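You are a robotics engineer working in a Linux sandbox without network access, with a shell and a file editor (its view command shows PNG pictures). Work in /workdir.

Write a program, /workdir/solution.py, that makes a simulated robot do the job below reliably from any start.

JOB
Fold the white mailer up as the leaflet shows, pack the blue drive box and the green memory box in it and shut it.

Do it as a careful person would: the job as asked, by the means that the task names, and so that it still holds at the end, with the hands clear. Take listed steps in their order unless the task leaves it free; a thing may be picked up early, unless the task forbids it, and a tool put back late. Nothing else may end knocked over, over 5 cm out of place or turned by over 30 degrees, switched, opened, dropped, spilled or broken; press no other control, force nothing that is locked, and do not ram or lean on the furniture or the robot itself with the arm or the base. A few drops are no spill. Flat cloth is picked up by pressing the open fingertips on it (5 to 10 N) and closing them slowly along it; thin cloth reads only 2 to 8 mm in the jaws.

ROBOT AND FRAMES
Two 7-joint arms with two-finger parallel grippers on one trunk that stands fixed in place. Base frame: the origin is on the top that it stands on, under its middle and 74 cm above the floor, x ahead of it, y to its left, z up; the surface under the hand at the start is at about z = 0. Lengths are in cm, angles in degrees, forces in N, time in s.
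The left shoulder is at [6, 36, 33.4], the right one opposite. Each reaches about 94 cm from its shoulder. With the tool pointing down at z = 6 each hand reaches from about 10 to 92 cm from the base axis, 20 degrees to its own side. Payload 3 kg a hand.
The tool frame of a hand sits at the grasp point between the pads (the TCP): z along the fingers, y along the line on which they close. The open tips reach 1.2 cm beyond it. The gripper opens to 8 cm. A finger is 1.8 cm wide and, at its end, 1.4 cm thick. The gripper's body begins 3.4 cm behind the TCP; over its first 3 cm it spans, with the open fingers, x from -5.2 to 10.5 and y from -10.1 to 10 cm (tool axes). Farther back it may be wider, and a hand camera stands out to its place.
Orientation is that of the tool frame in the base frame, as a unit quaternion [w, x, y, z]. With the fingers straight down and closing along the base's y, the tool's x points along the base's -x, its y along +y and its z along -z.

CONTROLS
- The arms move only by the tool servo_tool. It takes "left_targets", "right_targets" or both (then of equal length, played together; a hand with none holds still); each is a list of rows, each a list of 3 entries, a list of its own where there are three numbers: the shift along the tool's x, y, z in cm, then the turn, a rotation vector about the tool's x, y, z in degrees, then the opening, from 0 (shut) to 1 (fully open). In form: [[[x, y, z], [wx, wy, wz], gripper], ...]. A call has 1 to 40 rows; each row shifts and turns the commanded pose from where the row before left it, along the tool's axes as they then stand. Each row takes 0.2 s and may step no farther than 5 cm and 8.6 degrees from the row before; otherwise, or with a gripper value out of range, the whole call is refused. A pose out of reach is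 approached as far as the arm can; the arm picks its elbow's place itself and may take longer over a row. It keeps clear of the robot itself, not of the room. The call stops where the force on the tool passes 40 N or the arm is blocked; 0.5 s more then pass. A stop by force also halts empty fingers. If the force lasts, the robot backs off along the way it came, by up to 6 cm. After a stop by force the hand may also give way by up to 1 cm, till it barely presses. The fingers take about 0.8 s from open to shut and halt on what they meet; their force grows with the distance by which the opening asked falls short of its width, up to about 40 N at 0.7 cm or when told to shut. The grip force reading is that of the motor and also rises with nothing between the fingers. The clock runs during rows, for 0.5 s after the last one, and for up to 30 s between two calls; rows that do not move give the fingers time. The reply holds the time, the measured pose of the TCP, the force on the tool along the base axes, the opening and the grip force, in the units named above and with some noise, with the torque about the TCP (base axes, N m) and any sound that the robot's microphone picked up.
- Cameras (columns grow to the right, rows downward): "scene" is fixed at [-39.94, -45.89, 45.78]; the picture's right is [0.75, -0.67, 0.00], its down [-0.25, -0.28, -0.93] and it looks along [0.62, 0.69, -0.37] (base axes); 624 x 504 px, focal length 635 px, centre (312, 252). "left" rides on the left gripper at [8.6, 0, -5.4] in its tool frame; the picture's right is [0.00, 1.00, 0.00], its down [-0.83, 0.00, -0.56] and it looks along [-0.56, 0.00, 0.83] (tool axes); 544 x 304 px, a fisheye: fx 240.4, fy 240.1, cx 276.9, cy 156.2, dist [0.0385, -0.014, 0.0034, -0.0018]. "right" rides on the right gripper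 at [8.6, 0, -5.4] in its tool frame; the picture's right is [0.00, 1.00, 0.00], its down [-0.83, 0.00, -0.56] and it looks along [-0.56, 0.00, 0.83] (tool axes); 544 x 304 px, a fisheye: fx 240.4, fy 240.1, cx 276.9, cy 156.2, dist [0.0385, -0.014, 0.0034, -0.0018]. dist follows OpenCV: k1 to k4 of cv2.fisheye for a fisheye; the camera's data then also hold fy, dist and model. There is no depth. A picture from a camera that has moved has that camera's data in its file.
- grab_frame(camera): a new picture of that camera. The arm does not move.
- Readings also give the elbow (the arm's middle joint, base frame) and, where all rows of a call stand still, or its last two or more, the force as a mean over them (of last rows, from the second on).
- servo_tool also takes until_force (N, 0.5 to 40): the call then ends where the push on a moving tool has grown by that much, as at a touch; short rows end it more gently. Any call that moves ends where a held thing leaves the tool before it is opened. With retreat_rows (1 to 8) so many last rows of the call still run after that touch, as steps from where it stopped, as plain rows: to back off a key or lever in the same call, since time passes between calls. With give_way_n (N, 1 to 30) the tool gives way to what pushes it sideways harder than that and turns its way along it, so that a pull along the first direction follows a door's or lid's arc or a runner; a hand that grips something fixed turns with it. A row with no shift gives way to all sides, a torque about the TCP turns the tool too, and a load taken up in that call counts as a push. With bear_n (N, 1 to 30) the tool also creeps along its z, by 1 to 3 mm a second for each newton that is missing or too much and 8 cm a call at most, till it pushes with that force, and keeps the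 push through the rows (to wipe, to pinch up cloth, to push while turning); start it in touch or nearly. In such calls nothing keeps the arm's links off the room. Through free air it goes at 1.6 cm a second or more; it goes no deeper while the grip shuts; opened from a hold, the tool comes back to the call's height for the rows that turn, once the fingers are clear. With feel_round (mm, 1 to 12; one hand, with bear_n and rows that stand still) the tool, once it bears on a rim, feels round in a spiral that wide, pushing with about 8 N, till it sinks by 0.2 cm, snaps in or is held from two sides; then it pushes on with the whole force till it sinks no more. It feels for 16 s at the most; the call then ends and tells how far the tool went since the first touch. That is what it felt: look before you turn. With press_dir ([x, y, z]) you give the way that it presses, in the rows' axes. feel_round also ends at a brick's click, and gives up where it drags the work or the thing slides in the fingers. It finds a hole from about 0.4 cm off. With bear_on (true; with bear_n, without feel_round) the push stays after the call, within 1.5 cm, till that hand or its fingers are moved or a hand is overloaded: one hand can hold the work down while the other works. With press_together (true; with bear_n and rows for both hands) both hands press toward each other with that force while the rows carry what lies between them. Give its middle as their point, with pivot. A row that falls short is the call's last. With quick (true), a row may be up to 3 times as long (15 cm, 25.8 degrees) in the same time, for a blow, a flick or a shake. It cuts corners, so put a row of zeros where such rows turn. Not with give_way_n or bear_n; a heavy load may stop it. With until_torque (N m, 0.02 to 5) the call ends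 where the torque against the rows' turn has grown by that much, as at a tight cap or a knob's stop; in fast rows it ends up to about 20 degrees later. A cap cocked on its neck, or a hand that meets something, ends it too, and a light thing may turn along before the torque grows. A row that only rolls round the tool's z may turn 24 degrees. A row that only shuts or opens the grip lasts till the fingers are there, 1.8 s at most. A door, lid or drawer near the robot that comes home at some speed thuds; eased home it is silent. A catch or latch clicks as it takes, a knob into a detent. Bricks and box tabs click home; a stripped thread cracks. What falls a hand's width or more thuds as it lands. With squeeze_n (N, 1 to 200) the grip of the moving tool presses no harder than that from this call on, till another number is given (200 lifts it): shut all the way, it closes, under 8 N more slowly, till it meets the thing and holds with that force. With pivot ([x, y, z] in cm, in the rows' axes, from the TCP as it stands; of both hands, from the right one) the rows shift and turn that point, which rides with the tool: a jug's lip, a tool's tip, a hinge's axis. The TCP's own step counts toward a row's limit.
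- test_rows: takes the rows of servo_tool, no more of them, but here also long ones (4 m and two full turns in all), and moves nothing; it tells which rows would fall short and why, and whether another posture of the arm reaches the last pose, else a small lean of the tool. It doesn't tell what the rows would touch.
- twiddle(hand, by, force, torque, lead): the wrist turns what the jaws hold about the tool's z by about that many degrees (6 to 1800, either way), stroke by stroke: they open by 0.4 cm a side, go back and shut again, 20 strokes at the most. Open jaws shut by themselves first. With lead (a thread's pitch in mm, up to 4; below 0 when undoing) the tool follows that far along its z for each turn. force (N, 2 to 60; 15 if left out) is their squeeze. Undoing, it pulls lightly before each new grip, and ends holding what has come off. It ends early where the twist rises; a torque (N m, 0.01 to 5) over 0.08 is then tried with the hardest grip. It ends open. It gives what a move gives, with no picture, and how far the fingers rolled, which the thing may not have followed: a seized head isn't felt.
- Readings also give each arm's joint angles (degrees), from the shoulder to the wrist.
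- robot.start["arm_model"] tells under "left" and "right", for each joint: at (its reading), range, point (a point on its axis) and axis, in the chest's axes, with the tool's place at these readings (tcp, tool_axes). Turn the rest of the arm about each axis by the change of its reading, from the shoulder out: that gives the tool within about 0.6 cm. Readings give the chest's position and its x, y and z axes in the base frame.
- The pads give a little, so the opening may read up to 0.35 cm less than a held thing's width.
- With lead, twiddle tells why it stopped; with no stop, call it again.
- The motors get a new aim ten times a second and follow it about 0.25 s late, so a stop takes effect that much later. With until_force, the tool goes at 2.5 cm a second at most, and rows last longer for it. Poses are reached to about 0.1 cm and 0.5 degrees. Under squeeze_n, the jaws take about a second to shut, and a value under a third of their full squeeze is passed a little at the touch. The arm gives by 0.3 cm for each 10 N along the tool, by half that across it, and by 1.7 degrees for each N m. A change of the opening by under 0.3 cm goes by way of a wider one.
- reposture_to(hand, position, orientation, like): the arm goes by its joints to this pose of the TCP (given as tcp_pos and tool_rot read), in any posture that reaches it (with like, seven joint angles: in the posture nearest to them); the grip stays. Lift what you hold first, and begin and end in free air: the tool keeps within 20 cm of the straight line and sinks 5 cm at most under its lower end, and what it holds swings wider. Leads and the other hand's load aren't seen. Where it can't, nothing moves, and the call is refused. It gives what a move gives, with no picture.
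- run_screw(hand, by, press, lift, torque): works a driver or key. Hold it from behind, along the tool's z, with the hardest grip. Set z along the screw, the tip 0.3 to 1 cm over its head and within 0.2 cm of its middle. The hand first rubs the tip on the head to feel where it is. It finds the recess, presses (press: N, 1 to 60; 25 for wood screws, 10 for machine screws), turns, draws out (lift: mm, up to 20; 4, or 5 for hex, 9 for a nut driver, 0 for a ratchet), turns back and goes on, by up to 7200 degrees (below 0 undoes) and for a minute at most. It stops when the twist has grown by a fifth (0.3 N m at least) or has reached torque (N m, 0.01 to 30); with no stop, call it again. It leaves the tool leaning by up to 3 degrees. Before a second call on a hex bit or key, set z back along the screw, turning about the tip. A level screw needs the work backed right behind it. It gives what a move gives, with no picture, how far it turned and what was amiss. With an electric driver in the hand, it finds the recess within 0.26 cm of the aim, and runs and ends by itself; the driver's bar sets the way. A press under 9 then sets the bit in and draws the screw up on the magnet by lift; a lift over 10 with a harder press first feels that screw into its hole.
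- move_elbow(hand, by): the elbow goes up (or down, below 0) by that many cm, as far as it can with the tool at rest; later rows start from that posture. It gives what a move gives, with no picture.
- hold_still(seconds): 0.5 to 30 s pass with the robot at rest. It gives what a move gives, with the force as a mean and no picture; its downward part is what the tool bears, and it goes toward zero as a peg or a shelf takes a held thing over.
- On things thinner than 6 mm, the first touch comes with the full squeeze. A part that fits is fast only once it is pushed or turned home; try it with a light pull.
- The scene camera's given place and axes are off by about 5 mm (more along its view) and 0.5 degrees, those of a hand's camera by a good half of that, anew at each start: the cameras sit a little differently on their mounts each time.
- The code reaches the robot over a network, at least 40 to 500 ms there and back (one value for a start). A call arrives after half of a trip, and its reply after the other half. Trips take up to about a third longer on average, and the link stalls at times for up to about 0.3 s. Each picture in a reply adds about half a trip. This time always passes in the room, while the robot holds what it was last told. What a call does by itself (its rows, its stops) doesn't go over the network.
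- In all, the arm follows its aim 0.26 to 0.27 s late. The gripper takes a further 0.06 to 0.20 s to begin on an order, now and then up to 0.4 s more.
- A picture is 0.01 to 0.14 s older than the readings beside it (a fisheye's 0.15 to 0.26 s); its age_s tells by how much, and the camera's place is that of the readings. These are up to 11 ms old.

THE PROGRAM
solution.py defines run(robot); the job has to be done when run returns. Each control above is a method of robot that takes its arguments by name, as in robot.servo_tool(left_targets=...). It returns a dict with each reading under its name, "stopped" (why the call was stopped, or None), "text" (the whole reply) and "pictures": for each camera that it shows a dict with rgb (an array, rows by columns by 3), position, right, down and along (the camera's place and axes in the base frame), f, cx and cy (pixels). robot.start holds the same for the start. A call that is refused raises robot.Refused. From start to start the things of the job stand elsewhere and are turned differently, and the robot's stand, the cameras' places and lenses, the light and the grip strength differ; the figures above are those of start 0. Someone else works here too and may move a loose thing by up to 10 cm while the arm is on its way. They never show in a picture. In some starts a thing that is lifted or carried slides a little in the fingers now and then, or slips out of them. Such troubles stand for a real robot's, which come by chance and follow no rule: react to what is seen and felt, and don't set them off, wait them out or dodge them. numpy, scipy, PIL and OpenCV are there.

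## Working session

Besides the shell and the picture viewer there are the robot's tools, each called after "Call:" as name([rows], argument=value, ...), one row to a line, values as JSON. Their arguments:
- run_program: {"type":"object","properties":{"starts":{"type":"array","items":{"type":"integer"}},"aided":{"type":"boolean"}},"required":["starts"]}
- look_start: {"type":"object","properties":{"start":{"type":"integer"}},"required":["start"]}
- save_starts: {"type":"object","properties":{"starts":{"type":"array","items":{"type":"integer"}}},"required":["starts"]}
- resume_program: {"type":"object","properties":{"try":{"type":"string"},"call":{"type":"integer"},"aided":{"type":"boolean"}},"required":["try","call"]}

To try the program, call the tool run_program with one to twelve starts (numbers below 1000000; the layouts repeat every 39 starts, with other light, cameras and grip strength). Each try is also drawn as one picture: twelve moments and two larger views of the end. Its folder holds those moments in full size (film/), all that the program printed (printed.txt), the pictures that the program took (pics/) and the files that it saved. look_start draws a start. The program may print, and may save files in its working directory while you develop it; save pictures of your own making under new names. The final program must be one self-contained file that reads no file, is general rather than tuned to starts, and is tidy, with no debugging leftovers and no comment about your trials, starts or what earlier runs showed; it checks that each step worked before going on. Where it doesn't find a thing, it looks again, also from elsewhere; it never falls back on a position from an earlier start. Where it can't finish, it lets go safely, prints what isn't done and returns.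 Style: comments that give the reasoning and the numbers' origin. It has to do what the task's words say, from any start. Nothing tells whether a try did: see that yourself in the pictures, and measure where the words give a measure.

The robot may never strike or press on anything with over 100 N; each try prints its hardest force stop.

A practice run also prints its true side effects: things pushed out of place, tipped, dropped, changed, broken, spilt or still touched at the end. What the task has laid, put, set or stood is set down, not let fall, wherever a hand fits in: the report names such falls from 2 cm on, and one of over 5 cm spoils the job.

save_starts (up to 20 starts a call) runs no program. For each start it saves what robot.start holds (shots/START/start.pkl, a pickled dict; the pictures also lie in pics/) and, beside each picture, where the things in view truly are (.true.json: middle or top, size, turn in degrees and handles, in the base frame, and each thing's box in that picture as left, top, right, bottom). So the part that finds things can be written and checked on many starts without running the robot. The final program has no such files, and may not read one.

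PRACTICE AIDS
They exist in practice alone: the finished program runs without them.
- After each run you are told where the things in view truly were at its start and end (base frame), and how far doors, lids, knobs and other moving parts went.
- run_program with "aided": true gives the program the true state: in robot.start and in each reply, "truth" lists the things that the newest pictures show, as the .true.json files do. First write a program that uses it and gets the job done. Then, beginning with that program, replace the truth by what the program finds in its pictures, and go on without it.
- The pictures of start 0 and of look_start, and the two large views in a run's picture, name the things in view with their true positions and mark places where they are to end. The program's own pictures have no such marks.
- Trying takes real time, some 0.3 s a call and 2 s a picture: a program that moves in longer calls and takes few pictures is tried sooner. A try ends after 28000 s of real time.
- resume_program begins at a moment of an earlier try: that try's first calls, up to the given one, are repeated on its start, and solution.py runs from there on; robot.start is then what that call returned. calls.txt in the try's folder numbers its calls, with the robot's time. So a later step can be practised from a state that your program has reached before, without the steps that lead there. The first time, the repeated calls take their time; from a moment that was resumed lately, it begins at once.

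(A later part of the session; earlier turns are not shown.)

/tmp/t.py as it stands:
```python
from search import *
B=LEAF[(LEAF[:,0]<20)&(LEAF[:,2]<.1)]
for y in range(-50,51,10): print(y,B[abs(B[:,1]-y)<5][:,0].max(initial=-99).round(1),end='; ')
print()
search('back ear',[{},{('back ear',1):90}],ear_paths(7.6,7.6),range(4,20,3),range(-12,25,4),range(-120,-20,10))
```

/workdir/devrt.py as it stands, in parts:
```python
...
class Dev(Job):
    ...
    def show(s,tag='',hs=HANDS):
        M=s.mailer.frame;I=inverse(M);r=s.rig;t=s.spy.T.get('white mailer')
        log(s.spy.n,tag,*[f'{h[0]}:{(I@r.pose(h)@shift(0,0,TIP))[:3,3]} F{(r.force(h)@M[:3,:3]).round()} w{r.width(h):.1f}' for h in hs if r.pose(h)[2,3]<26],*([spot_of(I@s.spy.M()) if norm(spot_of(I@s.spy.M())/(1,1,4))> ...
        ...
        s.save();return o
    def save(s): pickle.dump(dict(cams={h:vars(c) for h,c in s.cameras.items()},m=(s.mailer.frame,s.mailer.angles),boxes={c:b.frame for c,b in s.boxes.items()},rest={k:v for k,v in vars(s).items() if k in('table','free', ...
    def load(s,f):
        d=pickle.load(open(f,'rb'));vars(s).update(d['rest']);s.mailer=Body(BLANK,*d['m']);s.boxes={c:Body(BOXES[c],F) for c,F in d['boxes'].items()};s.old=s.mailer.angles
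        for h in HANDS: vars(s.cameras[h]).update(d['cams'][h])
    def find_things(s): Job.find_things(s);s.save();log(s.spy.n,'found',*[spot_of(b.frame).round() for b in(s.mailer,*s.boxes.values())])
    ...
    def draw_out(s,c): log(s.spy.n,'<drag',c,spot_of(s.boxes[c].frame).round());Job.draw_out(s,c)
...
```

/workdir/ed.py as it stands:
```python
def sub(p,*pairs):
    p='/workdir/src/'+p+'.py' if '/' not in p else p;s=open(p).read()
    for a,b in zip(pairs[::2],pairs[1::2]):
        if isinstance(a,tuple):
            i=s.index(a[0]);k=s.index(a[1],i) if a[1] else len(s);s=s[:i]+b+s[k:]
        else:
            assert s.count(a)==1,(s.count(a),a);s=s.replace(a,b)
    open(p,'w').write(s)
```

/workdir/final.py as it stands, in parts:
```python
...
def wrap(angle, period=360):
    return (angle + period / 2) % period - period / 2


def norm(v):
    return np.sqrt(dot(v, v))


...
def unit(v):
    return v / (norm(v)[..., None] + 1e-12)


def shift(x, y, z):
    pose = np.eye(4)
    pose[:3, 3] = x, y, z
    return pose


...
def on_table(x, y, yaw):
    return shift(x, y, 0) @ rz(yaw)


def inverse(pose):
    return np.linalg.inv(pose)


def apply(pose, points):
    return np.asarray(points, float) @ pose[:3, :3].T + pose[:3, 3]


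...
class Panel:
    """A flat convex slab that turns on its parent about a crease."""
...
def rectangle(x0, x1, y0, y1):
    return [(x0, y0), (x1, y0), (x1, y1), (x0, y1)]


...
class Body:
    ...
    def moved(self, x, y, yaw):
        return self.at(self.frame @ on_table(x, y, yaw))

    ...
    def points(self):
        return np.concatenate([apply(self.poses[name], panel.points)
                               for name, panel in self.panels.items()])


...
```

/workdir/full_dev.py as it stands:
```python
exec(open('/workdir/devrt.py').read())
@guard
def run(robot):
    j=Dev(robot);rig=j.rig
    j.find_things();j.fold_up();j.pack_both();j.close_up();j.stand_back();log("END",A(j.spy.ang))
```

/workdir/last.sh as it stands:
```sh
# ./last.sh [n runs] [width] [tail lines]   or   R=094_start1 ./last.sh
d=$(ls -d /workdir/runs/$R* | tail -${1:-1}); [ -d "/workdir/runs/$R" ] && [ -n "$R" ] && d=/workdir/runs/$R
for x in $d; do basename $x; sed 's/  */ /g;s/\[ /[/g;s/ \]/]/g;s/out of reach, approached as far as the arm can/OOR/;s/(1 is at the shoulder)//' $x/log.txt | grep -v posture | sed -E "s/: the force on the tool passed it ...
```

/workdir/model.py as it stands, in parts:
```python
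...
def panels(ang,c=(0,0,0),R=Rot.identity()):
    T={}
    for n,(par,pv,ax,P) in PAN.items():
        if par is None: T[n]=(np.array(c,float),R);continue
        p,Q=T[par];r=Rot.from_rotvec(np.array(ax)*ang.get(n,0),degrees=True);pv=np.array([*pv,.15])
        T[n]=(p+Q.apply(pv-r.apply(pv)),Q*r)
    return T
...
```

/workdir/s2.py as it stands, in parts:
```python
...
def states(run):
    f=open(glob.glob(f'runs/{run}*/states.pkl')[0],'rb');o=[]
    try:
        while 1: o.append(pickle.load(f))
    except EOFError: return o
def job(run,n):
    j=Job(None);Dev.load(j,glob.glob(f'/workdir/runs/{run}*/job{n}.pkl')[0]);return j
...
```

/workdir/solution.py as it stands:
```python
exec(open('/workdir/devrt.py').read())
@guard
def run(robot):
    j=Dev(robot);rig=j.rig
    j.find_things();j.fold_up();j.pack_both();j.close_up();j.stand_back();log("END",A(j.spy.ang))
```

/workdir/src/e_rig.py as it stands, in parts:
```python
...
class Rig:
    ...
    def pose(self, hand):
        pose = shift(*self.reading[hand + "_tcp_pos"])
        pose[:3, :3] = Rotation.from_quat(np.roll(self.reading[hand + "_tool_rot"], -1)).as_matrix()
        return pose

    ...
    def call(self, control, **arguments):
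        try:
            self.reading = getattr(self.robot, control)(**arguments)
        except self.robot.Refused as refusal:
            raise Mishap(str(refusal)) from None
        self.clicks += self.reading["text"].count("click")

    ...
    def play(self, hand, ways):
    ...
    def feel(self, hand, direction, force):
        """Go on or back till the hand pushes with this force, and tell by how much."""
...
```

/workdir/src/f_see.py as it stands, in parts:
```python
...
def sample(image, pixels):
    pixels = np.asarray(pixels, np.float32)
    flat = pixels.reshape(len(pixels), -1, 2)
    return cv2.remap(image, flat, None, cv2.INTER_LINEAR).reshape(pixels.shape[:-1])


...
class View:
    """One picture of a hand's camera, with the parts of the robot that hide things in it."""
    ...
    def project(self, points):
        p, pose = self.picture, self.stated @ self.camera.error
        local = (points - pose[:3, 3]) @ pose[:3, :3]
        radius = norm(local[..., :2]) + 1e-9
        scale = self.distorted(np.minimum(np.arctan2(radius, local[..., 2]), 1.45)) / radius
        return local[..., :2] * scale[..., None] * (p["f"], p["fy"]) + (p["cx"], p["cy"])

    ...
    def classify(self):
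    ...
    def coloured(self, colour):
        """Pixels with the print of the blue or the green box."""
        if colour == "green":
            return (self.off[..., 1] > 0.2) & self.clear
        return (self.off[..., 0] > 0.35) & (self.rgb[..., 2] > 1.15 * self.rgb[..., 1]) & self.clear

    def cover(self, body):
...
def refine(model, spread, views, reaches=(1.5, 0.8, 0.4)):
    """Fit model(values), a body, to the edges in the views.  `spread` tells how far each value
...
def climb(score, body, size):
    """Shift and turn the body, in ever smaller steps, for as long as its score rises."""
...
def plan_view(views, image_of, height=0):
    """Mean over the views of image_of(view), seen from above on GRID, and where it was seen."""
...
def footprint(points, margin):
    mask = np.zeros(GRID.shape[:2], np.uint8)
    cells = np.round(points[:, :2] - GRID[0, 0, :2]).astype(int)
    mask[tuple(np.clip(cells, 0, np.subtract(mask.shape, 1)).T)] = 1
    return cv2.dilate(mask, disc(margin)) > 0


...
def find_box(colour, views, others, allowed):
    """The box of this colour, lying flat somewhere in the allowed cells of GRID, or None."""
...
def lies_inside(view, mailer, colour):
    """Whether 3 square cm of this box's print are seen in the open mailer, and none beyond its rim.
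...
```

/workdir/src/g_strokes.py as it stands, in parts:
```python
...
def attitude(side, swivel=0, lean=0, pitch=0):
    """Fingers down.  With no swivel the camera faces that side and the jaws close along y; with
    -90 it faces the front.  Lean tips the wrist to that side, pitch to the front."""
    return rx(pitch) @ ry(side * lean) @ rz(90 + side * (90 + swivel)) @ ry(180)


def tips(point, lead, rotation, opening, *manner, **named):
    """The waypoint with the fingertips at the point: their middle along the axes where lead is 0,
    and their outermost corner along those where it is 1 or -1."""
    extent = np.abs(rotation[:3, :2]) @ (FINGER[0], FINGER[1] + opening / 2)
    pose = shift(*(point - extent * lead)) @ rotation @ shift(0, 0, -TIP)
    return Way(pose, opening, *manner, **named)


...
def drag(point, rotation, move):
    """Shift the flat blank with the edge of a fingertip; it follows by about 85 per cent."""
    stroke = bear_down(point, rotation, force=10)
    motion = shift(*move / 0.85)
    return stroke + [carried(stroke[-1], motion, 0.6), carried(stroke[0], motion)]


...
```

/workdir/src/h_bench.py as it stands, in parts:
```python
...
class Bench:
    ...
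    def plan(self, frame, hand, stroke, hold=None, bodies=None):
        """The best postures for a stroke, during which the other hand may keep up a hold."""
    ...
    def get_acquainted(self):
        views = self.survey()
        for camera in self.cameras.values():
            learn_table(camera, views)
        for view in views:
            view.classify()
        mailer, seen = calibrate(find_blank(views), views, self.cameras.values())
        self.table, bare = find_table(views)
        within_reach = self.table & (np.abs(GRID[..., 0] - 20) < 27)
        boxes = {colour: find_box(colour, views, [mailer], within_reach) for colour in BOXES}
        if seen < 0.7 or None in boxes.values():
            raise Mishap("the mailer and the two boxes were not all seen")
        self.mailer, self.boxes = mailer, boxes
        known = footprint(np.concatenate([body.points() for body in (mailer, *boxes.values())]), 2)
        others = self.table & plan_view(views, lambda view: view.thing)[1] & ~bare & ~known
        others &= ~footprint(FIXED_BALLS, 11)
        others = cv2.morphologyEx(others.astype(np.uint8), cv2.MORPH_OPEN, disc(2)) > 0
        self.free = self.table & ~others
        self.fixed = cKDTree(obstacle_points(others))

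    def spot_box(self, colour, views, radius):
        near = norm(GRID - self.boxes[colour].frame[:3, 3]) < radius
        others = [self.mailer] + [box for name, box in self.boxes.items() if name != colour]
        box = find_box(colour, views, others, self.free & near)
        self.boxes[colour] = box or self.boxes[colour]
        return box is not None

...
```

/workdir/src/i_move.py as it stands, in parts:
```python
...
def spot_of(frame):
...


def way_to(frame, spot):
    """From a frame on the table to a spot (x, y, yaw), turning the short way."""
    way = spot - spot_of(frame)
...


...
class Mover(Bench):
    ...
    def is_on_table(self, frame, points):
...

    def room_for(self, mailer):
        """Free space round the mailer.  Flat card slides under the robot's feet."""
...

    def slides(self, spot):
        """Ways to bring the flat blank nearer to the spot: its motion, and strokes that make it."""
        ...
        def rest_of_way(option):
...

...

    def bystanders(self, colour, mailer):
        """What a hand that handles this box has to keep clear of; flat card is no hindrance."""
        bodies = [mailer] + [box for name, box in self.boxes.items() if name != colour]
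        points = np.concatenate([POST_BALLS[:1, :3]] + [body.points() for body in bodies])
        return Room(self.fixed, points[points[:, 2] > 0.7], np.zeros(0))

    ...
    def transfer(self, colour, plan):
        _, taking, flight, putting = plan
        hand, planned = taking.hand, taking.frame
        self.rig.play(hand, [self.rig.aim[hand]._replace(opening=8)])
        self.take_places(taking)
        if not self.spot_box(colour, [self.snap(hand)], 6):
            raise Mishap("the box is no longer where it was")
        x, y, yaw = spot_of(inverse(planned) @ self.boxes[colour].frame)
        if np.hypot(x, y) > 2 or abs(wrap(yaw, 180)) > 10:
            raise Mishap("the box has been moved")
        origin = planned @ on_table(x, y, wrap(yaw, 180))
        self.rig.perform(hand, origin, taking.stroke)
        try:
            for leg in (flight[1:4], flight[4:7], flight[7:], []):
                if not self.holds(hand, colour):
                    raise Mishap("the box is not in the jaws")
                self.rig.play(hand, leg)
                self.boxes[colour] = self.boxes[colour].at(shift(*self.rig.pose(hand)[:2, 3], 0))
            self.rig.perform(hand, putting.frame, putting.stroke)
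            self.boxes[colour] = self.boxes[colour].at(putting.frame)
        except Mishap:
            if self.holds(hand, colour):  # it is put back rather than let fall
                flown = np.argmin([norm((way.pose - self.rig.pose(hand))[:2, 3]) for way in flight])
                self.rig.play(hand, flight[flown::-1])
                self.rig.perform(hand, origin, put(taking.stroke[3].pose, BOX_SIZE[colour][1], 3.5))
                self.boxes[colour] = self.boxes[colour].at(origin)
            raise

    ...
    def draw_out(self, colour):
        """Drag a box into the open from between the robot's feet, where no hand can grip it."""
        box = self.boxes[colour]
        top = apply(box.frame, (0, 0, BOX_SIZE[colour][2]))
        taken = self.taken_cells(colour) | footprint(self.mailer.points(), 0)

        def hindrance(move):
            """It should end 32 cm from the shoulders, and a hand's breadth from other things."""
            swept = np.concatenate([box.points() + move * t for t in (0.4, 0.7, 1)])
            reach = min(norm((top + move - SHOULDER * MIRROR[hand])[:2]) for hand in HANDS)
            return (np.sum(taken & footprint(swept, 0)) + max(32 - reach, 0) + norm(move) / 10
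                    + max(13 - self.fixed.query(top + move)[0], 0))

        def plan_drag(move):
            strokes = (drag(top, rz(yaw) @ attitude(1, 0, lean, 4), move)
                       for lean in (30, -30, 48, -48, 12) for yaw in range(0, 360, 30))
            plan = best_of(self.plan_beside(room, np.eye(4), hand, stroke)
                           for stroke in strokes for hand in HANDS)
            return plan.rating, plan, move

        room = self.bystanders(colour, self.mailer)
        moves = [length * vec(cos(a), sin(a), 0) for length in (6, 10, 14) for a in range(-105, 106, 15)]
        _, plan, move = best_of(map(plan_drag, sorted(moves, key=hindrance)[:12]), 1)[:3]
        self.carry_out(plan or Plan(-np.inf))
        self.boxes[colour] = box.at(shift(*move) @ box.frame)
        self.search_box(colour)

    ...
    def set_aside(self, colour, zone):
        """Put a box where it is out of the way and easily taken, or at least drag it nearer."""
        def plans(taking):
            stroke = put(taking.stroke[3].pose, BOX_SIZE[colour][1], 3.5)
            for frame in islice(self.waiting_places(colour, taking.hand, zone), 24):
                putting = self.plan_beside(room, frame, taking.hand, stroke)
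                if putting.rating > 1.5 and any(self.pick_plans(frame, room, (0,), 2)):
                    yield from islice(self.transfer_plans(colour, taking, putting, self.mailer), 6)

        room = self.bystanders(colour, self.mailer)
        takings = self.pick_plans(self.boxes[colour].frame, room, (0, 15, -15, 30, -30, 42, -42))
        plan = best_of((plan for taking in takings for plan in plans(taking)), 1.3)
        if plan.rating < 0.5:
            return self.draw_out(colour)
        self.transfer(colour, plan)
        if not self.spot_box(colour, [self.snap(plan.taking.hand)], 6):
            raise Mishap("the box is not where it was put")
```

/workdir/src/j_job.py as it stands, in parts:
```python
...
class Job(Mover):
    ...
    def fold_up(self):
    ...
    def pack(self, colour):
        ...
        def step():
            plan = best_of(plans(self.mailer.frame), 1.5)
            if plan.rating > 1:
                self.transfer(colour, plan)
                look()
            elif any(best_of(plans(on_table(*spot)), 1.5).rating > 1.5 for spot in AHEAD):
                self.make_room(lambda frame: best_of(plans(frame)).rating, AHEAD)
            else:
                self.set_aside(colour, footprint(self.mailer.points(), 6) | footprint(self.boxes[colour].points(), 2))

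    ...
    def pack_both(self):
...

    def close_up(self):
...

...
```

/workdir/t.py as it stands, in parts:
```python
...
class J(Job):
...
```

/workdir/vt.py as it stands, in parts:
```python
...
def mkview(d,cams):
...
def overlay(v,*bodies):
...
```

View /tmp/a.png

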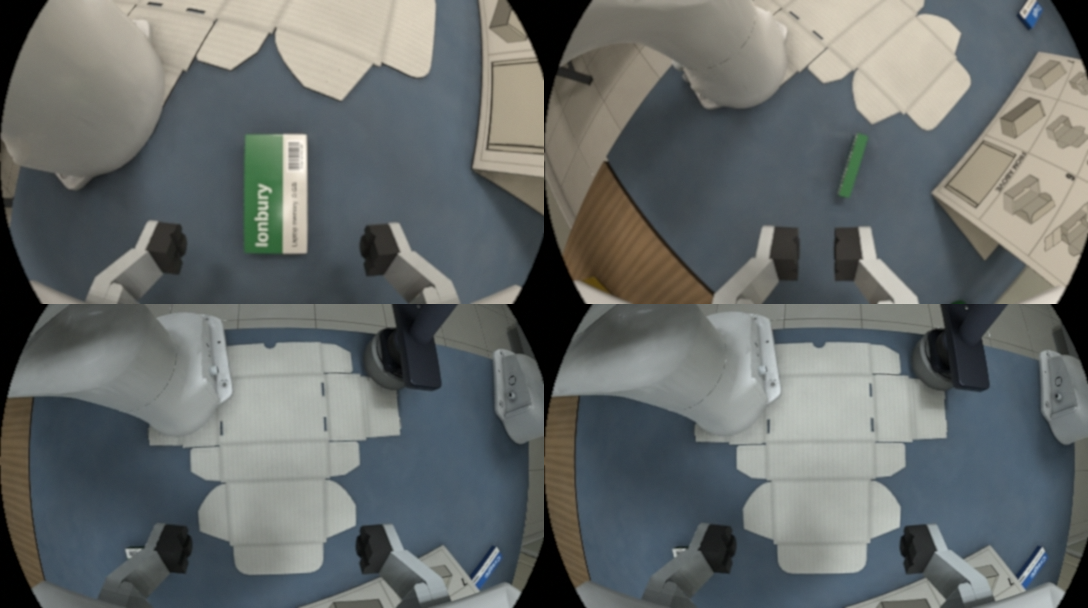

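```bash
cd /workdir && cat > t2.py <<'E'
from s2 import *
j=job('098_start8',60);F=j.mailer.frame;spot=LID_AWAY[0]
for motion,strokes in j.slides(spot):
    w=way_to(F@motion,spot)
    if abs(w[2])>25: continue
    R=sorted([(round(float(j.plan(F,h,s).rating),1),h[0],k) for k,s in enumerate(strokes) for h in HANDS])[::-1]
    print(strokes[0][2].pose[:2,3].round(),w.round(),round(j.room_for(j.mailer.at(F@motion)),1),R[:3])
p=vec(0,5.5,CARD);mv=apply(inverse(F)@on_table(*spot),p)-p
for lean in(14,28,40):
  print(lean,[[round(float(j.plan(F,h,drag(p,rz(y)@attitude(1,0,s*lean,8),mv)).rating),1) for y in range(0,360,90) for s in(1,-1)] for h in HANDS])
for s in(4,5): print([ (r['n'],r['right_grip_width'],r['right_grip_force']) for r in states(f'098_start{s}') if r['right_grip_force']>3][:3])
print([r['text'][-300:] for r in states('098_start4') if r['n']==33])
E
python3 t2.py; R=098_start5 ./last.sh 1 150 | grep -A4 -E "^(2[23][0-9]|31[0-9]) " | head -24
```

```text
[0. 3.] [-0. -1. 12.] 1.2 [(-3.0, 'l', 11), (-3.0, 'l', 3), (-3.6, 'l', 2)]
[0. 5.] [-0.  0. -1.] 0.3 [(-1.0, 'l', 5), (-1.4, 'r', 5), (-2.1, 'l', 3)]
[0. 8.] [ -0.   2. -17.] 0.7 [(1.2, 'l', 5), (0.9, 'r', 5), (0.3, 'l', 2)]
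[-6.  3.] [ 1. -1.  9.] 1.5 [(-0.2, 'l', 5), (-0.6, 'r', 5), (-1.4, 'l', 1)]
[-6.  5.] [-0.  0. -1.] 0.2 [(2.2, 'l', 5), (1.9, 'r', 5), (0.8, 'l', 1)]
[-6.  8.] [ -1.   1. -12.] 0.2 [(2.9, 'l', 5), (2.9, 'l', 1), (2.0, 'r', 5)]
[6. 3.] [-2. -1. 17.] 0.3 [(-inf, 'r', 11), (-inf, 'r', 10), (-inf, 'r', 9)]
[6. 5.] [-0. -0.  0.] 0.2 [(-2.3, 'l', 6), (-3.7, 'r', 6), (-inf, 'r', 11)]
[6. 8.] [  1.   3. -18.] 2.4 [(-0.3, 'l', 6), (-0.7, 'l', 5), (-0.9, 'r', 5)]
[-15.   2.] [ 2. -0.  6.] 2.2 [(-1.3, 'r', 5), (-2.6, 'r', 1), (-2.8, 'r', 9)]
[15.  2.] [-4. -0. 15.] 0.2 [(-inf, 'r', 11), (-inf, 'r', 10), (-inf, 'r', 9)]
[18.  7.] [-0. 20.  0.] 5 [(-inf, 'r', 1), (-inf, 'r', 0), (-inf, 'l', 1)]
[-18.  -7.] [-1. 20.  0.] 5 [(-inf, 'r', 1), (-inf, 'r', 0), (-inf, 'l', 1)]
[-9. 24.] [-1. 20.  0.] 5 [(1.9, 'r', 0), (1.9, 'l', 1), (1.9, 'l', 0)]
[-15.  17.] [-1. 20.  0.] 5 [(3.0, 'r', 0), (3.0, 'l', 1), (2.9, 'r', 1)]
14 [[-inf, -inf, -0.6, -inf, -2.8, -2.8, -inf, -3.1], [-inf, -inf, -0.9, -inf, -4.6, -inf, -inf, -3.9]]
28 [[-inf, -4.0, 0.8, -inf, -3.4, -inf, -inf, -0.2], [-inf, -6.0, -0.9, -inf, -7.4, -inf, -inf, -0.4]]
40 [[-inf, -4.2, 1.9, -inf, -4.0, -inf, -inf, 2.3], [-inf, -3.6, 0.4, -inf, -3.6, -inf, -inf, 2.1]]
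[(33, 0.02, 16.7)]
[(234, 0.0, 27.1), (235, 0.0, 27.4), (236, 0.0, 27.0)]
["_width: 0.02\nright_grip_force: 16.7\nright_joint angles: [50.7, 23.8, -69.8, 164.4, 58.4, 63.9, -8.7]\nright_elbow: [21.75, -28.98, 61.03]\nright joints allow a turn about the tool's z of: [140.0, -210.0]\nchest position: [0.0, -0.0, 33.38]\nchest axes: [[1.0, 0.0, 0.0], [0.0, 1.0, 0.0], [0.0, 0.0, 1.0]]"]
220 t532 L2.0 l22:0.47 see [26.4 -9.5 97.1] F84 B84 ro91 rt89 ri90 | lbe78 lfe78
226 t546 L2.9 see [26.9 4.7 95.1] | lbe78 lfe78
247 t593 R2.7 see [26.6 4.7 94.8] | true [-0.1 -0.3 0.2] lbe78 lfe78
! again 247 lifting a side
247 <transfer blue L2.6 tilt0 [36. 21. 90.] [35. 23. 90.]
276 t666 L2.7 R2.4 see [26.5 4.9 95.] lo26 | lt6 lo21 lbe81
--
314 t757 R2.2 r24:0.40 see [26.6 8. 95.4] lo90 lt89 li90 | true [0. -0.3 0.6] li94 lt85
314 <transfer green R1.3 tilt15 [29. -47. 43.] [37. -16. 180.]
 322>> stopped in row 6 (right hand): the held thing left the tool; the commanded pose is now the measured one
! 323 packing the green box: the box is not in the jaws
328 t812 R1.3 see [26.7 8. 95.2] | true [-0. -0.2 0.8] li94 lt85
330 <transfer green R2.1 tilt30 [30. -36. 104.] [33. -19. 135.]
```

```bash
cd /workdir && cat > t2.py <<'E'
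from s2 import *
j=job('098_start4',18);o=[]
for n in(37,39,41,43,45,47,49):
    d=pickle.load(open(f'runs/098_start4/pic{n:03d}.pkl','rb'));v=View(d['pic'],j.cameras[d['cam']],[]);p=v.project(vec(29.3,-35.4,2.3))
    o.append(cv2.resize(cv2.getRectSubPix(np.ascontiguousarray(d['pic']['rgb'][:,:,::-1]),(90,90),(float(p[0]),float(p[1]))),(180,180)))
f=cv2.imread(sorted(glob.glob('runs/098_start4/film/*'))[-1]);print(f.shape)
cv2.imwrite('/tmp/a.png',np.hstack(o))
E
python3 t2.py; sed -n 31,35p runs/098_start4/calls.txt; ls runs/098_start4/film
```

```text
(400, 640, 3)
31 74.0 s reposture_to
32 74.0 s grab_frame
33 80.0 s servo_tool
34 81.0 s servo_tool
35 83.0 s servo_tool
00_0s.png
01_7s.png
02_19s.png
03_36s.png
04_42s.png
05_47s.png
06_67s.png
07_74s.png
08_80s.png
09_86s.png
10_98s.png
11_98s.png
```

View /tmp/a.png

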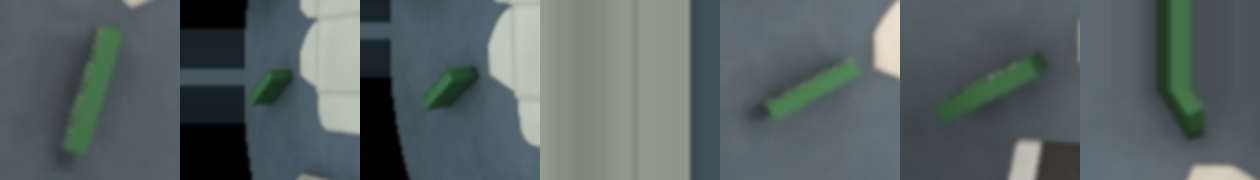

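View /workdir/runs/098_start4/film.png

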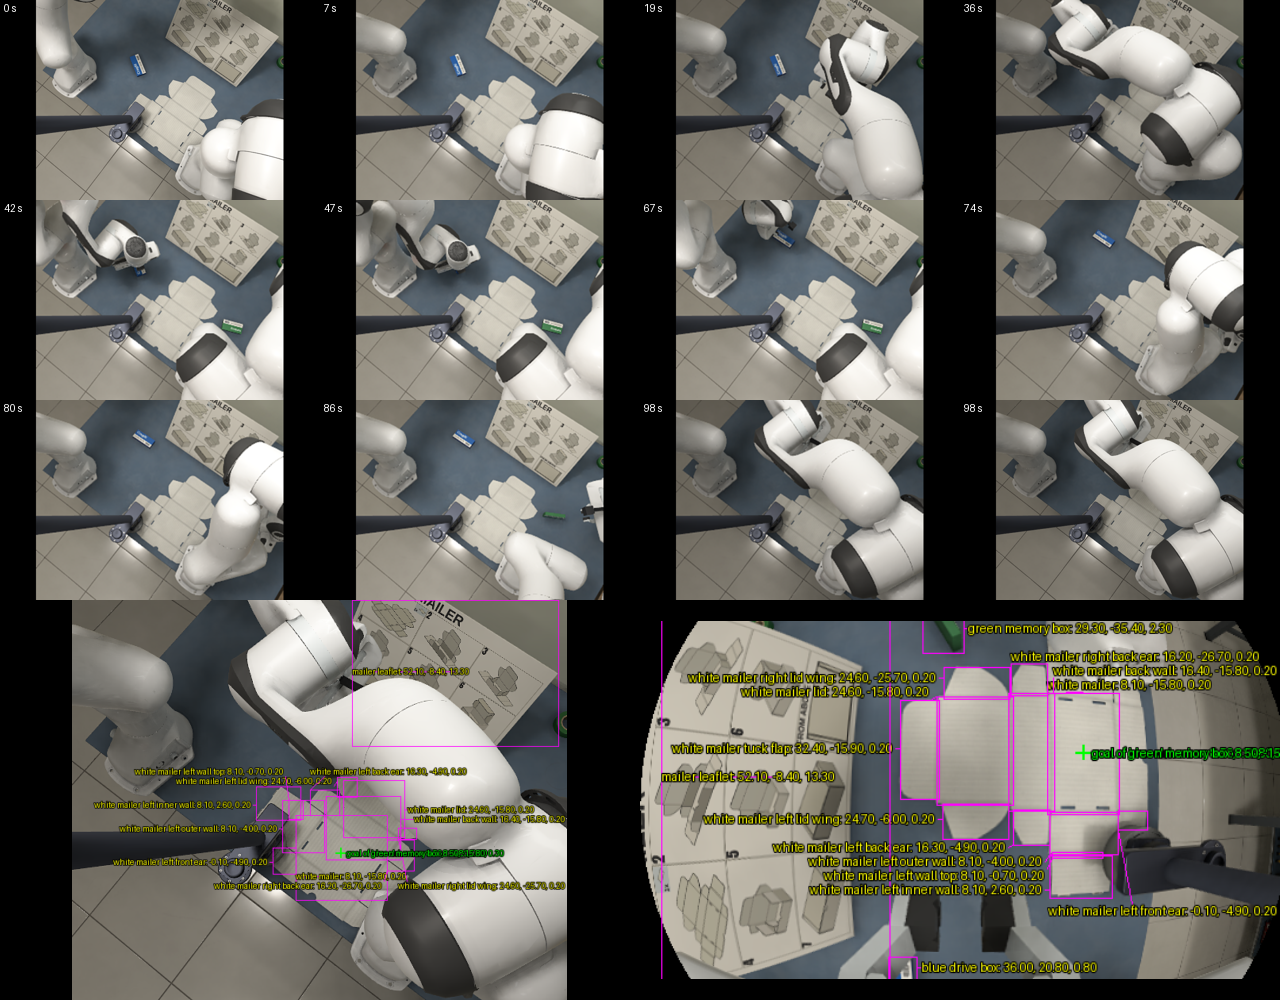

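```bash
cd /workdir && cat > /tmp/e.py <<'E'
import sys;sys.path.insert(0,'/workdir')
from ed import sub
sub('e_rig','    squeeze: float = 30  # a full squeeze on card can set off the 40 N stop\n','    squeeze: float = 200\n',
'hold something by now\n','hold something by now\n    spare: bool = False  # left out once two tabs have clicked home\n',
'        self.clicks = 0\n','        self.clicks, self.most_squeeze = 0, 200\n',
'.count("click")\n','''.count("click")
        if max(self.reading[hand + "_grip_force"] for hand in HANDS) > 37:
            self.most_squeeze = 30  # on card, so strong a grip would set off the 40 N stop
''',
'            self.call("servo_tool", squeeze_n=part[0].squeeze, **{hand + "_targets": rows})','            self.call("servo_tool", squeeze_n=min(part[0].squeeze, self.most_squeeze),\n                      **{hand + "_targets": rows})',
('        ways = []\n        for before, way','            if way.grips and'),'''        ways, felt, clicks = [], vec(0, 0, 0), self.clicks
        for before, way in zip(stroke[:1] + stroke, stroke):
            if way.spare and self.clicks >= clicks + 2:
                continue
            felt *= not way.spare
            ways.append(way._replace(pose=shift(*felt) @ frame @ way.pose))
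            if way.force or way.grips:
                self.play(hand, ways)
                ways = []
            if way.force:
                felt += self.feel(hand, unit((frame @ (way.pose - before.pose))[:3, 3]), way.force)
''')
sub('g_strokes',('    stroke += [at(5.1, 2.3, 2.5, 0)] * 3','    return stroke + [at(5.66'),'''    lock = [at(5.1, 2.3, 2.5, 0)] * 3 + [at(6.8, 2.3, 0, 0)] + [at(7.16, 2.4, 0, 0, 0.2)] * 6
    lock += [at(6.56, 2.3, 1.2, 0)] * 2 + [at(7.16, 2.3, 0, 0, squeeze=10)] * 7
    lock += [at(7.16, 1.4, 0, 0, 0.15, 22, squeeze=10)]
    stroke += lock + [way._replace(spare=True) for way in lock] * 2
    stroke += [at(6.56, 1.4, 1.2, 0)] * 3 + [at(6.56, 1.3, 1.2, 0, 0.15, 24)]
''','def put(grip','''def topple(rotation):
    """Lay a box flat that stands on its long edge; in the box's own frame."""
    return [tips((0, y, z), (0, 1, -1), rotation, 0, stride) for y, z, stride in (
        (-2.5, 8, 2), (-2.5, 3.7, 1), (2.2, 3.9, 0.4), (2.2, 8, 2))]


def put(grip''')
sub('c_card','\n\nclass Body','''ON_EDGE = {colour: {"box": Panel(rectangle(-a / 2, a / 2, -b / 2, b / 2), thickness=height)}
           for colour, (a, height, b) in BOX_SIZE.items()}
RIM = 6.2  # height of the folded mailer's walls


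class Body''')
sub('f_see',('def find_box','def learn_table'),'''def find_box(colour, views, others, allowed, level=0):
    """The box of this colour, resting at this level in the allowed cells of GRID, or None."""
    plan = plan_view(views, lambda view: view.coloured(colour), level + 1.2)[0] * allowed
    plan = cv2.blur(plan, (5, 5))
    x, y, _ = GRID.reshape(-1, 3)[plan.argmax()]
    views = sorted(views, key=lambda view: norm(view.stated[:3, 3] - (x, y, 0)))
    views = [view for view in views
             if sample(view.clear.astype(np.float32), view.project(vec(x, y, 1)[None]))[0]][:3]
    if plan.max() < 0.12 or not views:  # the coloured half of the top fills about half the window
        return None
    gains = []
    for view in views:
        gain = view.evidence.copy()
        for other in others:
            gain[(view.cover(other) > 0) & (gain > 0)] = 0
        gains.append(gain + 2 * view.coloured(colour))

    def score(box):
        return sum(cv2.sumElems(gain * view.cover(box))[0] for view, gain in zip(views, gains))

    frames = [shift(x, y, level) @ rz(yaw) @ shift(0, 0.8, 0) for yaw in range(0, 360, 15)]
    box = max((climb(score, max((Body(model[colour], frame) for frame in frames), key=score), 2)
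               for model in (BOXES, ON_EDGE)), key=score)
    box, seen = refine(lambda values: box.moved(*values), (1, 1, 6), views, (0.8, 0.4))
    # Where it lies over the mailer, its outline does not show.
    over_table = np.mean(~footprint(others[0].points(), 1)[footprint(box.points(), 0)])
    return box if seen >= 0.4 * over_table else None


''','6.2:7]','RIM:7]')
sub('i_move','for lean in (2, 14, -14) for yaw','for lean in (2, 14, -14, 32, -32) for yaw',
'min(self.room_for(self.mailer) - 0.3, 0.7)','min(self.room_for(self.mailer), self.room_for(self.mailer.at(on_table(*spot))), 1) - 0.3',
'< rest_of_way([np.eye(4)]) - 0.4','< rest_of_way([np.eye(4)]) - 0.4',
'            if self.is_on_table(frame, path):','            if abs(angle) > 4 and self.is_on_table(frame, path):')
E
python3 /tmp/e.py; cat > t2.py <<'E'
from s2 import *
def views(j,run,ns):
    o=[]
    for n in ns:
        v=mkview(pickle.load(open(f'runs/{run}/pic{n:03d}.pkl','rb')),j.cameras);v.clear&=sample(np.float32(j.free),(v.ground-GRID[0,0])[...,1::-1])>.9;o.append(v.classify())
    return o
o=[]
for run,jn,ns,c,lev in(('098_start4',18,[37],'green',0),('098_start4',18,[32],'green',0),('095_start1',240,[240],'blue',6.2),('095_start1',240,[240],'blue',0),('095_start1',263,[263],'blue',0),('095_start1',278,[278],'blue',0)):
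    j=Job(None);Dev.load(j,f'runs/{run}/job{jn}.pkl');V=views(j,run,ns);t=time.time();b=find_box(c,V,[j.mailer],j.free,lev)
    print(run,ns,b and (spot_of(b.frame),b.panels is ON_EDGE[c]),round(time.time()-t,1),lies_inside(V[0],j.mailer,c));o.append(overlay(V[0],b)[:,110:440])
cv2.imwrite('/tmp/a.png',np.vstack([np.hstack(o[:3]),np.hstack(o[3:])]))
E
python3 t2.py; sed -n '/^def views/,/return o/p' t2.py >> s2.py; sed -i "s#runs/{run}\*/#runs/{run}/#" s2.py
```

```text
098_start4 [37] (array([ 29.3, -35.4, -62.8]), True) 0.0 False
098_start4 [32] (array([ 25.1, -37.6, -69.1]), False) 0.0 False
095_start1 [240] (array([ 31.7,  10.5, 151.9]), False) 0.0 False
095_start1 [240] (array([ 32.7,  12.4, -29.6]), False) 0.0 False
095_start1 [263] (array([ 32. ,  18.8, -45.1]), True) 0.0 False
095_start1 [278] (array([ 32. ,  19.9, 130.8]), False) 0.0 False
```

View /tmp/a.png

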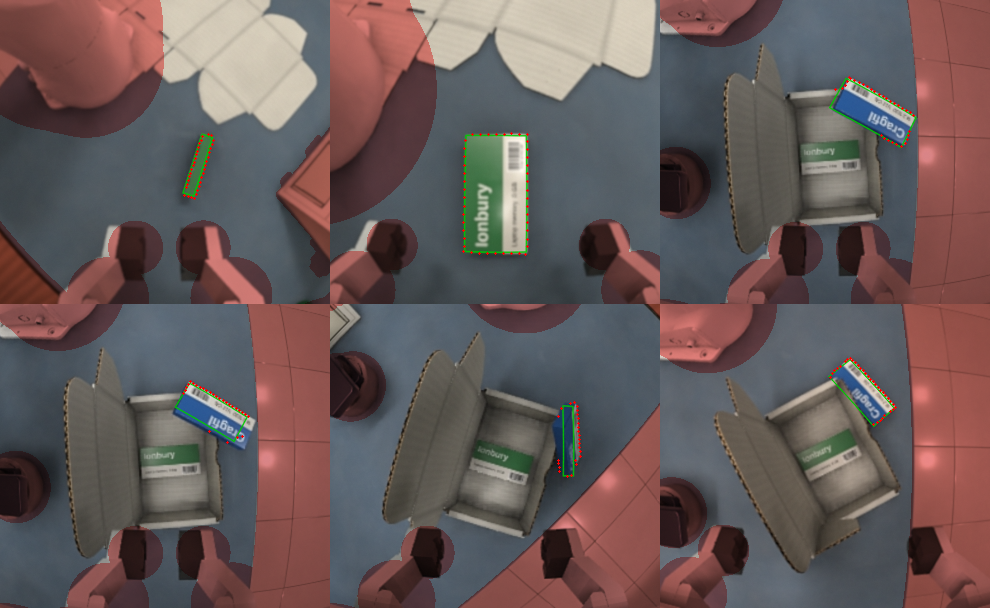

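```bash
cd /workdir && cat > /tmp/e.py <<'E'
import sys;sys.path.insert(0,'/workdir')
from ed import sub
sub('g_strokes',('def topple','def put(grip'),'')
sub('f_see','def find_box(colour, views, others, allowed, level=0):\n    """The box of this colour, resting at this level in the allowed cells of GRID, or None."""',
'def find_box(colour, views, mailer, others, allowed):\n    """The box of this colour in the allowed cells of GRID, or None.  If it has slipped from a\n    hand, it may stand on its edge or lie on the mailer\'s rim."""',
'level + 1.2','1.2','for other in others:\n            gain','for other in (mailer, *others):\n            gain',
('    frames = [shift(x, y, level)','    box, seen = refine'),'''    def fitted(model, level):
        boxes = [Body(model, shift(x, y, level) @ rz(yaw) @ shift(0, 0.8, 0)) for yaw in range(0, 360, 15)]
        return climb(score, max(boxes, key=score), 2)

    boxes = [fitted(BOXES[colour], 0), fitted(ON_EDGE[colour], 0), fitted(BOXES[colour], RIM)]
    over_mailer = np.all(np.abs(apply(inverse(mailer.frame), boxes[2].frame[:3, 3])[:2]) < (9.3, 6.4))
    box = max(boxes if over_mailer and mailer.angles["inner", -1] > 75 else boxes[:2], key=score)
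''','others[0].points()','mailer.points()')
sub('h_bench','find_box(colour, views, [mailer], within_reach)','find_box(colour, views, mailer, [], within_reach)',
'others = [self.mailer] + [box for name, box in self.boxes.items() if name != colour]\n        box = find_box(colour, views, others,','others = [box for name, box in self.boxes.items() if name != colour]\n        box = find_box(colour, views, self.mailer, others,')
sub('i_move','"""Drag a box into the open from between the robot\'s feet, where no hand can grip it."""','"""Drag a box into the open from where no hand can grip it.  One on its edge falls flat."""',
'(0, 0, BOX_SIZE[colour][2]))','(0, 0, 2 * box.panels["box"].half))',
'+ max(13 - self.fixed.query(top + move)[0], 0))','+ max(13 - self.fixed.query(top + move)[0], 0)\n                    + 10 * self.is_on_edge(colour) * abs(unit(move) @ box.frame[:3, 0]))',
'    def bystanders','    def is_on_edge(self, colour):\n        return self.boxes[colour].panels is ON_EDGE[colour]\n\n    def bystanders',
'if plan.rating < 0.5:\n            return self.draw_out','if plan.rating < 0.5 or self.is_on_edge(colour):\n            return self.draw_out',
'abs(wrap(yaw, 180)) > 10:','abs(wrap(yaw, 180)) > 10 or self.is_on_edge(colour):')
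sub('j_job','            if plan.rating > 1:\n                self.transfer','            if self.is_on_edge(colour):\n                self.draw_out(colour)\n            elif plan.rating > 1:\n                self.transfer')
sub('/workdir/devrt.py',"boxes={c:b.frame for c,b in s.boxes.items()},","boxes={c:b.frame for c,b in s.boxes.items()},sq=s.rig.most_squeeze,","        for h in HANDS: vars(s.cameras[h])","        if s.rig: s.rig.most_squeeze=d.get('sq',200)\n        for h in HANDS: vars(s.cameras[h])")
E
python3 /tmp/e.py; cat > t4.py <<'E'
"dry run from a saved job: python3 t4.py run n"
from t import *
for a in sys.argv[1:]:
    run,n=a.split(':');j=J(type("R",(),{"clicks":0}));j.o=[];Dev.load(j,f'runs/{run}/job{n}.pkl');E=''
    try: j.fold_up();j.pack_both();j.close_up()
    except (Mishap,Unfinished) as e: E=e
    print(run,''.join(j.o),E)
E
python3 t4.py 098_start8:18 098_start8:60; cp full_dev.py solution.py
```

```text
098_start8 <bl0 41,25>(9,-20,-90)(6,0,-90)0.90.9(13,-4,-135).(21,-8,120)..(21,-6,130).(27,-10,110).(27,-10,100).(24,5,108)..(21,0,65)<gr0><bl0>(21,15,120).(21,-15,60).(24,-10,105).. 
098_start8 (6,-0,-86)0.80.9(13,-4,-135).(21,-8,120)..(21,-6,130).(27,-10,110).(27,-10,100).(24,5,108)..(21,0,65)<gr0><bl0>(21,15,120).(21,-15,60).(24,-10,105).. 
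```

Call:
run_program(starts=[4,8,9,11], aided=true)

```text
start 4: the program ran to its end; ended at 688 s after 277 calls; force stops 1, the hardest at 40 N; side effects: none; picture: runs/099_start4/film.png
truly, at the start (base frame, cm): white mailer middle [8.1, -15.8, 0.2], turned -90.0 degrees; blue drive box middle [23.2, 14.7, 0.8], turned 58.0 degrees; white mailer inside top [8.5, -15.8, 0.3], turned -90.0 degrees; green memory box middle [25.0, -37.7, 0.8], turned 111.0 degrees; mailer leaflet middle [52.1, -8.4, 13.3], turned -91.0 degrees; white mailer tuck flap middle [32.4, -15.9, 0.2], turned to -0.0 degrees (shut 90.0, open 0.0)
truly, at the end (base frame, cm): white mailer middle [26.9, 5.0, 0.2], turned 95.0 degrees; blue drive box middle [35.9, 20.8, 0.8], turned -89.0 degrees; white mailer inside top [26.5, 4.9, 0.3], turned 95.0 degrees; green memory box middle [36.0, -35.7, 0.8], turned 46.0 degrees; mailer leaflet middle [52.1, -8.4, 13.3], turned -91.0 degrees; white mailer left lid wing middle [21.0, -5.4, 11.3], turned to -0.7 degrees (shut 90.0, open 0.0); white mailer left wall top middle [27.6, -3.5, 6.1], turned to 86.0 degrees (shut 90.0, open 0.0); insulating tape middle [66.0, -41.0, 1.0], turned -90.0 degrees; white mailer left front ear middle [31.0, -3.3, 3.2], turned to 89.4 degrees (shut 90.0, open 0.0); mug middle [63.0, -55.0, 4.8], turned -50.0 degrees; white mailer left outer wall middle [27.6, -3.9, 3.1], turned to 89.5 degrees (shut 90.0, open 0.0); white mailer left inner wall middle [27.6, -3.1, 3.2], turned to 93.2 degrees (shut 90.0, open 0.0); white mailer left back ear middle [24.3, -3.8, 3.2], turned to 89.4 degrees (shut 90.0, open 0.0); white mailer right lid wing middle [19.5, 14.3, 11.3], turned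 to 0.2 degrees (shut 90.0, open 0.0); white mailer tuck flap middle [19.3, 4.4, 19.0], turned to 0.0 degrees (shut 90.0, open 0.0); white mailer right wall top middle [26.3, 13.5, 6.1], turned to 88.5 degrees (shut 90.0, open 0.0)
truly, parts that move: white mailer tuck flap turns from 90 (shut) to 0 (open) degrees: -0 at the start, -0 to -0 on the way, 0 at the end; white mailer right lid wing turns from 90 (shut) to 0 (open) degrees: 0 at the start, 0 to 0.3 on the way, 0.2 at the end; white mailer right back ear turns from 90 (shut) to 0 (open) degrees: 0 at the start, 0 to 143.9 on the way, 89.4 at the end; white mailer right inner wall turns from 90 (shut) to 0 (open) degrees: 0 at the start, 0 to 109.2 on the way, 90.8 at the end; white mailer left inner wall turns from 90 (shut) to 0 (open) degrees: 0 at the start, 0 to 106.3 on the way, 93.2 at the end; white mailer left wall top turns from 90 (shut) to 0 (open) degrees: 0 at the start, -0.7 to 87.3 on the way, 86 at the end; white mailer left back ear turns from 90 (shut) to 0 (open) degrees: 0 at the start, 0 to 90 on the way, 89.4 at the end; white mailer left lid wing turns from 90 (shut) to 0 (open) degrees: 0 at the start, -0.7 to 0.4 on the way, -0.7 at the end

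start 8: the program ran to its end; ended at 982 s after 361 calls; force stops 1, the hardest at 40 N; side effects: none; picture: runs/099_start8/film.png
truly, at the start (base frame, cm): white mailer middle [8.9, -17.5, 0.2], turned -74.0 degrees; blue drive box middle [20.0, 11.1, 0.8], turned -78.0 degrees; white mailer inside top [9.3, -17.3, 0.3], turned -74.0 degrees; green memory box middle [34.5, -42.1, 0.8], turned -82.0 degrees; mailer leaflet middle [48.9, -5.1, 13.3], turned -70.0 degrees; mug middle [63.0, -65.0, 4.8], turned -50.0 degrees; insulating tape middle [66.0, -51.0, 1.0], turned -90.0 degrees; white mailer right lid wing middle [27.5, -22.4, 0.2], turned to 0.0 degrees (shut 90.0, open 0.0); white mailer right inner wall middle [13.8, -35.1, 0.2], turned to 0.0 degrees (shut 90.0, open 0.0); white mailer right back ear middle [19.7, -25.7, 0.2], turned to 0.0 degrees (shut 90.0, open 0.0); white mailer right wall top middle [13.0, -32.0, 0.2], turned to 0.0 degrees (shut 90.0, open 0.0); white mailer tuck flap middle [32.3, -10.9, 0.2], turned to -0.0 degrees (shut 90.0, open 0.0); white mailer right outer wall middle [12.1, -28.8, 0.2], turned to -0.0 degrees (shut 90.0, open 0.0)
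truly, at the end (base frame, cm): white mailer left wall top middle [25.8, -18.1, 6.1], turned to 82.9 degrees (shut 90.0, open 0.0); white mailer left outer wall middle [25.9, -18.5, 3.1], turned to 89.6 degrees (shut 90.0, open 0.0); white mailer left lid wing middle [25.7, -17.3, 3.9], turned to 91.3 degrees (shut 90.0, open 0.0); white mailer left inner wall middle [25.7, -17.8, 3.2], turned to 96.3 degrees (shut 90.0, open 0.0)
truly, parts that move: white mailer right lid wing turns from 90 (shut) to 0 (open) degrees: 0 at the start, 0 to 164.5 on the way, 93.5 at the end; white mailer right inner wall turns from 90 (shut) to 0 (open) degrees: 0 at the start, 0 to 109.2 on the way, 93 at the end; white mailer right back ear turns from 90 (shut) to 0 (open) degrees: 0 at the start, 0 to 142.1 on the way, 89.4 at the end; white mailer right wall top turns from 90 (shut) to 0 (open) degrees: 0 at the start, 0 to 94 on the way, 86.2 at the end; white mailer tuck flap turns from 90 (shut) to 0 (open) degrees: -0 at the start, -0 to 99.5 on the way, 90.6 at the end; white mailer right outer wall turns from 90 (shut) to 0 (open) degrees: -0 at the start, -0 to 90.4 on the way, 89.5 at the end; white mailer left lid wing turns from 90 (shut) to 0 (open) degrees: 0 at the start, -1.5 to 161 on the way, 91.3 at the end; white mailer left back ear turns from 90 (shut) to 0 (open) degrees: 0 at the start, 0 to 145.3 on the way, 89.5 at the end

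start 9: the program ran to its end; ended at 1002 s after 373 calls; force stops 0; side effects: none; picture: runs/099_start9/film.png
truly, at the start (base frame, cm): white mailer middle [25.7, -4.4, 0.2], turned 88.0 degrees; blue drive box middle [28.4, -33.6, 0.8], turned 65.0 degrees; white mailer inside top [25.3, -4.4, 0.3], turned 88.0 degrees; green memory box middle [28.6, 28.8, 0.8], turned 47.0 degrees; white mailer left front ear middle [33.5, -15.6, 0.2], turned to -0.0 degrees (shut 90.0, open 0.0); white mailer right front ear middle [34.4, 6.1, 0.2], turned to -0.0 degrees (shut 90.0, open 0.0); white mailer left inner wall middle [25.0, -22.7, 0.2], turned to 0.0 degrees (shut 90.0, open 0.0)
truly, at the end (base frame, cm): white mailer middle [27.9, -9.8, 0.2], turned 60.0 degrees; blue drive box middle [27.3, -9.4, 2.7], turned 39.0 degrees; white mailer inside top [27.5, -9.7, 0.3], turned 60.0 degrees; green memory box middle [27.5, -9.7, 1.1], turned -30.0 degrees; white mailer left wall top middle [23.6, -17.2, 6.1], turned to 86.7 degrees (shut 90.0, open 0.0); white mailer left lid wing middle [24.1, -16.5, 3.9], turned to 91.4 degrees (shut 90.0, open 0.0); white mailer left outer wall middle [23.5, -17.5, 3.1], turned to 89.5 degrees (shut 90.0, open 0.0); white mailer left inner wall middle [23.8, -16.9, 3.2], turned to 92.6 degrees (shut 90.0, open 0.0)
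truly, parts that move: white mailer left front ear turns from 90 (shut) to 0 (open) degrees: -0 at the start, -0 to 145.9 on the way, 89.4 at the end; white mailer right front ear turns from 90 (shut) to 0 (open) degrees: -0 at the start, -0 to 143 on the way, 89.4 at the end; white mailer left inner wall turns from 90 (shut) to 0 (open) degrees: 0 at the start, 0 to 103.5 on the way, 92.6 at the end; white mailer left wall top turns from 90 (shut) to 0 (open) degrees: 0 at the start, -0.6 to 91.3 on the way, 86.7 at the end; white mailer right inner wall turns from 90 (shut) to 0 (open) degrees: 0 at the start, 0 to 109.2 on the way, 89.1 at the end; white mailer right wall top turns from 90 (shut) to 0 (open) degrees: 0 at the start, 0 to 92.6 on the way, 90.2 at the end; white mailer right back ear turns from 90 (shut) to 0 (open) degrees: 0 at the start, 0 to 142.5 on the way, 89.5 at the end; white mailer right outer wall turns from 90 (shut) to 0 (open) degrees: -0 at the start, -0 to 90.4 on the way, 89.5 at the end

start 11: the program ran to its end; ended at 898 s after 337 calls; force stops 0; side effects: none; picture: runs/099_start11/film.png
truly, at the start (base frame, cm): white mailer middle [24.7, -1.2, 0.2], turned 86.0 degrees; blue drive box middle [24.8, -34.0, 0.8], turned 127.0 degrees; white mailer inside top [24.3, -1.2, 0.3], turned 86.0 degrees; green memory box middle [7.3, 20.3, 0.8], turned -56.0 degrees; white mailer right front ear middle [33.7, 9.0, 0.2], turned to -0.0 degrees (shut 90.0, open 0.0); white mailer left front ear middle [32.0, -12.7, 0.2], turned to -0.0 degrees (shut 90.0, open 0.0); white mailer right inner wall middle [26.1, 17.1, 0.2], turned to 0.0 degrees (shut 90.0, open 0.0); white mailer left inner wall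 middle [23.3, -19.5, 0.2], turned to 0.0 degrees (shut 90.0, open 0.0); white mailer right wall top middle [25.9, 13.8, 0.2], turned to 0.0 degrees (shut 90.0, open 0.0); white mailer front wall middle [33.0, -1.9, 0.2], turned to 0.0 degrees (shut 90.0, open 0.0); white mailer left wall top middle [23.5, -16.2, 0.2], turned to 0.0 degrees (shut 90.0, open 0.0); white mailer right outer wall middle [25.6, 10.6, 0.2], turned to -0.0 degrees (shut 90.0, open 0.0)
truly, at the end (base frame, cm): white mailer middle [27.6, -9.7, 0.2], turned 61.0 degrees; blue drive box middle [27.0, -9.4, 2.7], turned -98.0 degrees; white mailer inside top [27.2, -9.5, 0.3], turned 61.0 degrees; green memory box middle [27.3, -9.3, 1.1], turned 151.0 degrees; white mailer left wall top middle [23.5, -17.2, 6.1], turned to 85.3 degrees (shut 90.0, open 0.0); white mailer left front ear middle [26.4, -18.8, 3.2], turned to 89.4 degrees (shut 90.0, open 0.0); white mailer left outer wall middle [23.3, -17.4, 3.1], turned to 89.5 degrees (shut 90.0, open 0.0); white mailer left lid wing middle [23.9, -16.3, 3.8], turned to 93.2 degrees (shut 90.0, open 0.0); white mailer left inner wall middle [23.7, -16.8, 3.2], turned to 94.0 degrees (shut 90.0, open 0.0)
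truly, parts that move: white mailer right front ear turns from 90 (shut) to 0 (open) degrees: -0 at the start, -0 to 144.7 on the way, 89.4 at the end; white mailer left front ear turns from 90 (shut) to 0 (open) degrees: -0 at the start, -0 to 144.8 on the way, 89.4 at the end; white mailer right inner wall turns from 90 (shut) to 0 (open) degrees: 0 at the start, 0 to 107.9 on the way, 89.7 at the end; white mailer left inner wall turns from 90 (shut) to 0 (open) degrees: 0 at the start, 0 to 108.9 on the way, 94 at the end; white mailer right wall top turns from 90 (shut) to 0 (open) degrees: 0 at the start, 0 to 93.8 on the way, 89.6 at the end; white mailer front wall turns from 90 (shut) to 0 (open) degrees: 0 at the start, -0.3 to 87.5 on the way, 84 at the end; white mailer left wall top turns from 90 (shut) to 0 (open) degrees: 0 at the start, -0.6 to 90.8 on the way, 85.3 at the end; white mailer right outer wall turns from 90 (shut) to 0 (open) degrees: -0 at the start, -0 to 90.4 on the way, 89.5 at the end
```

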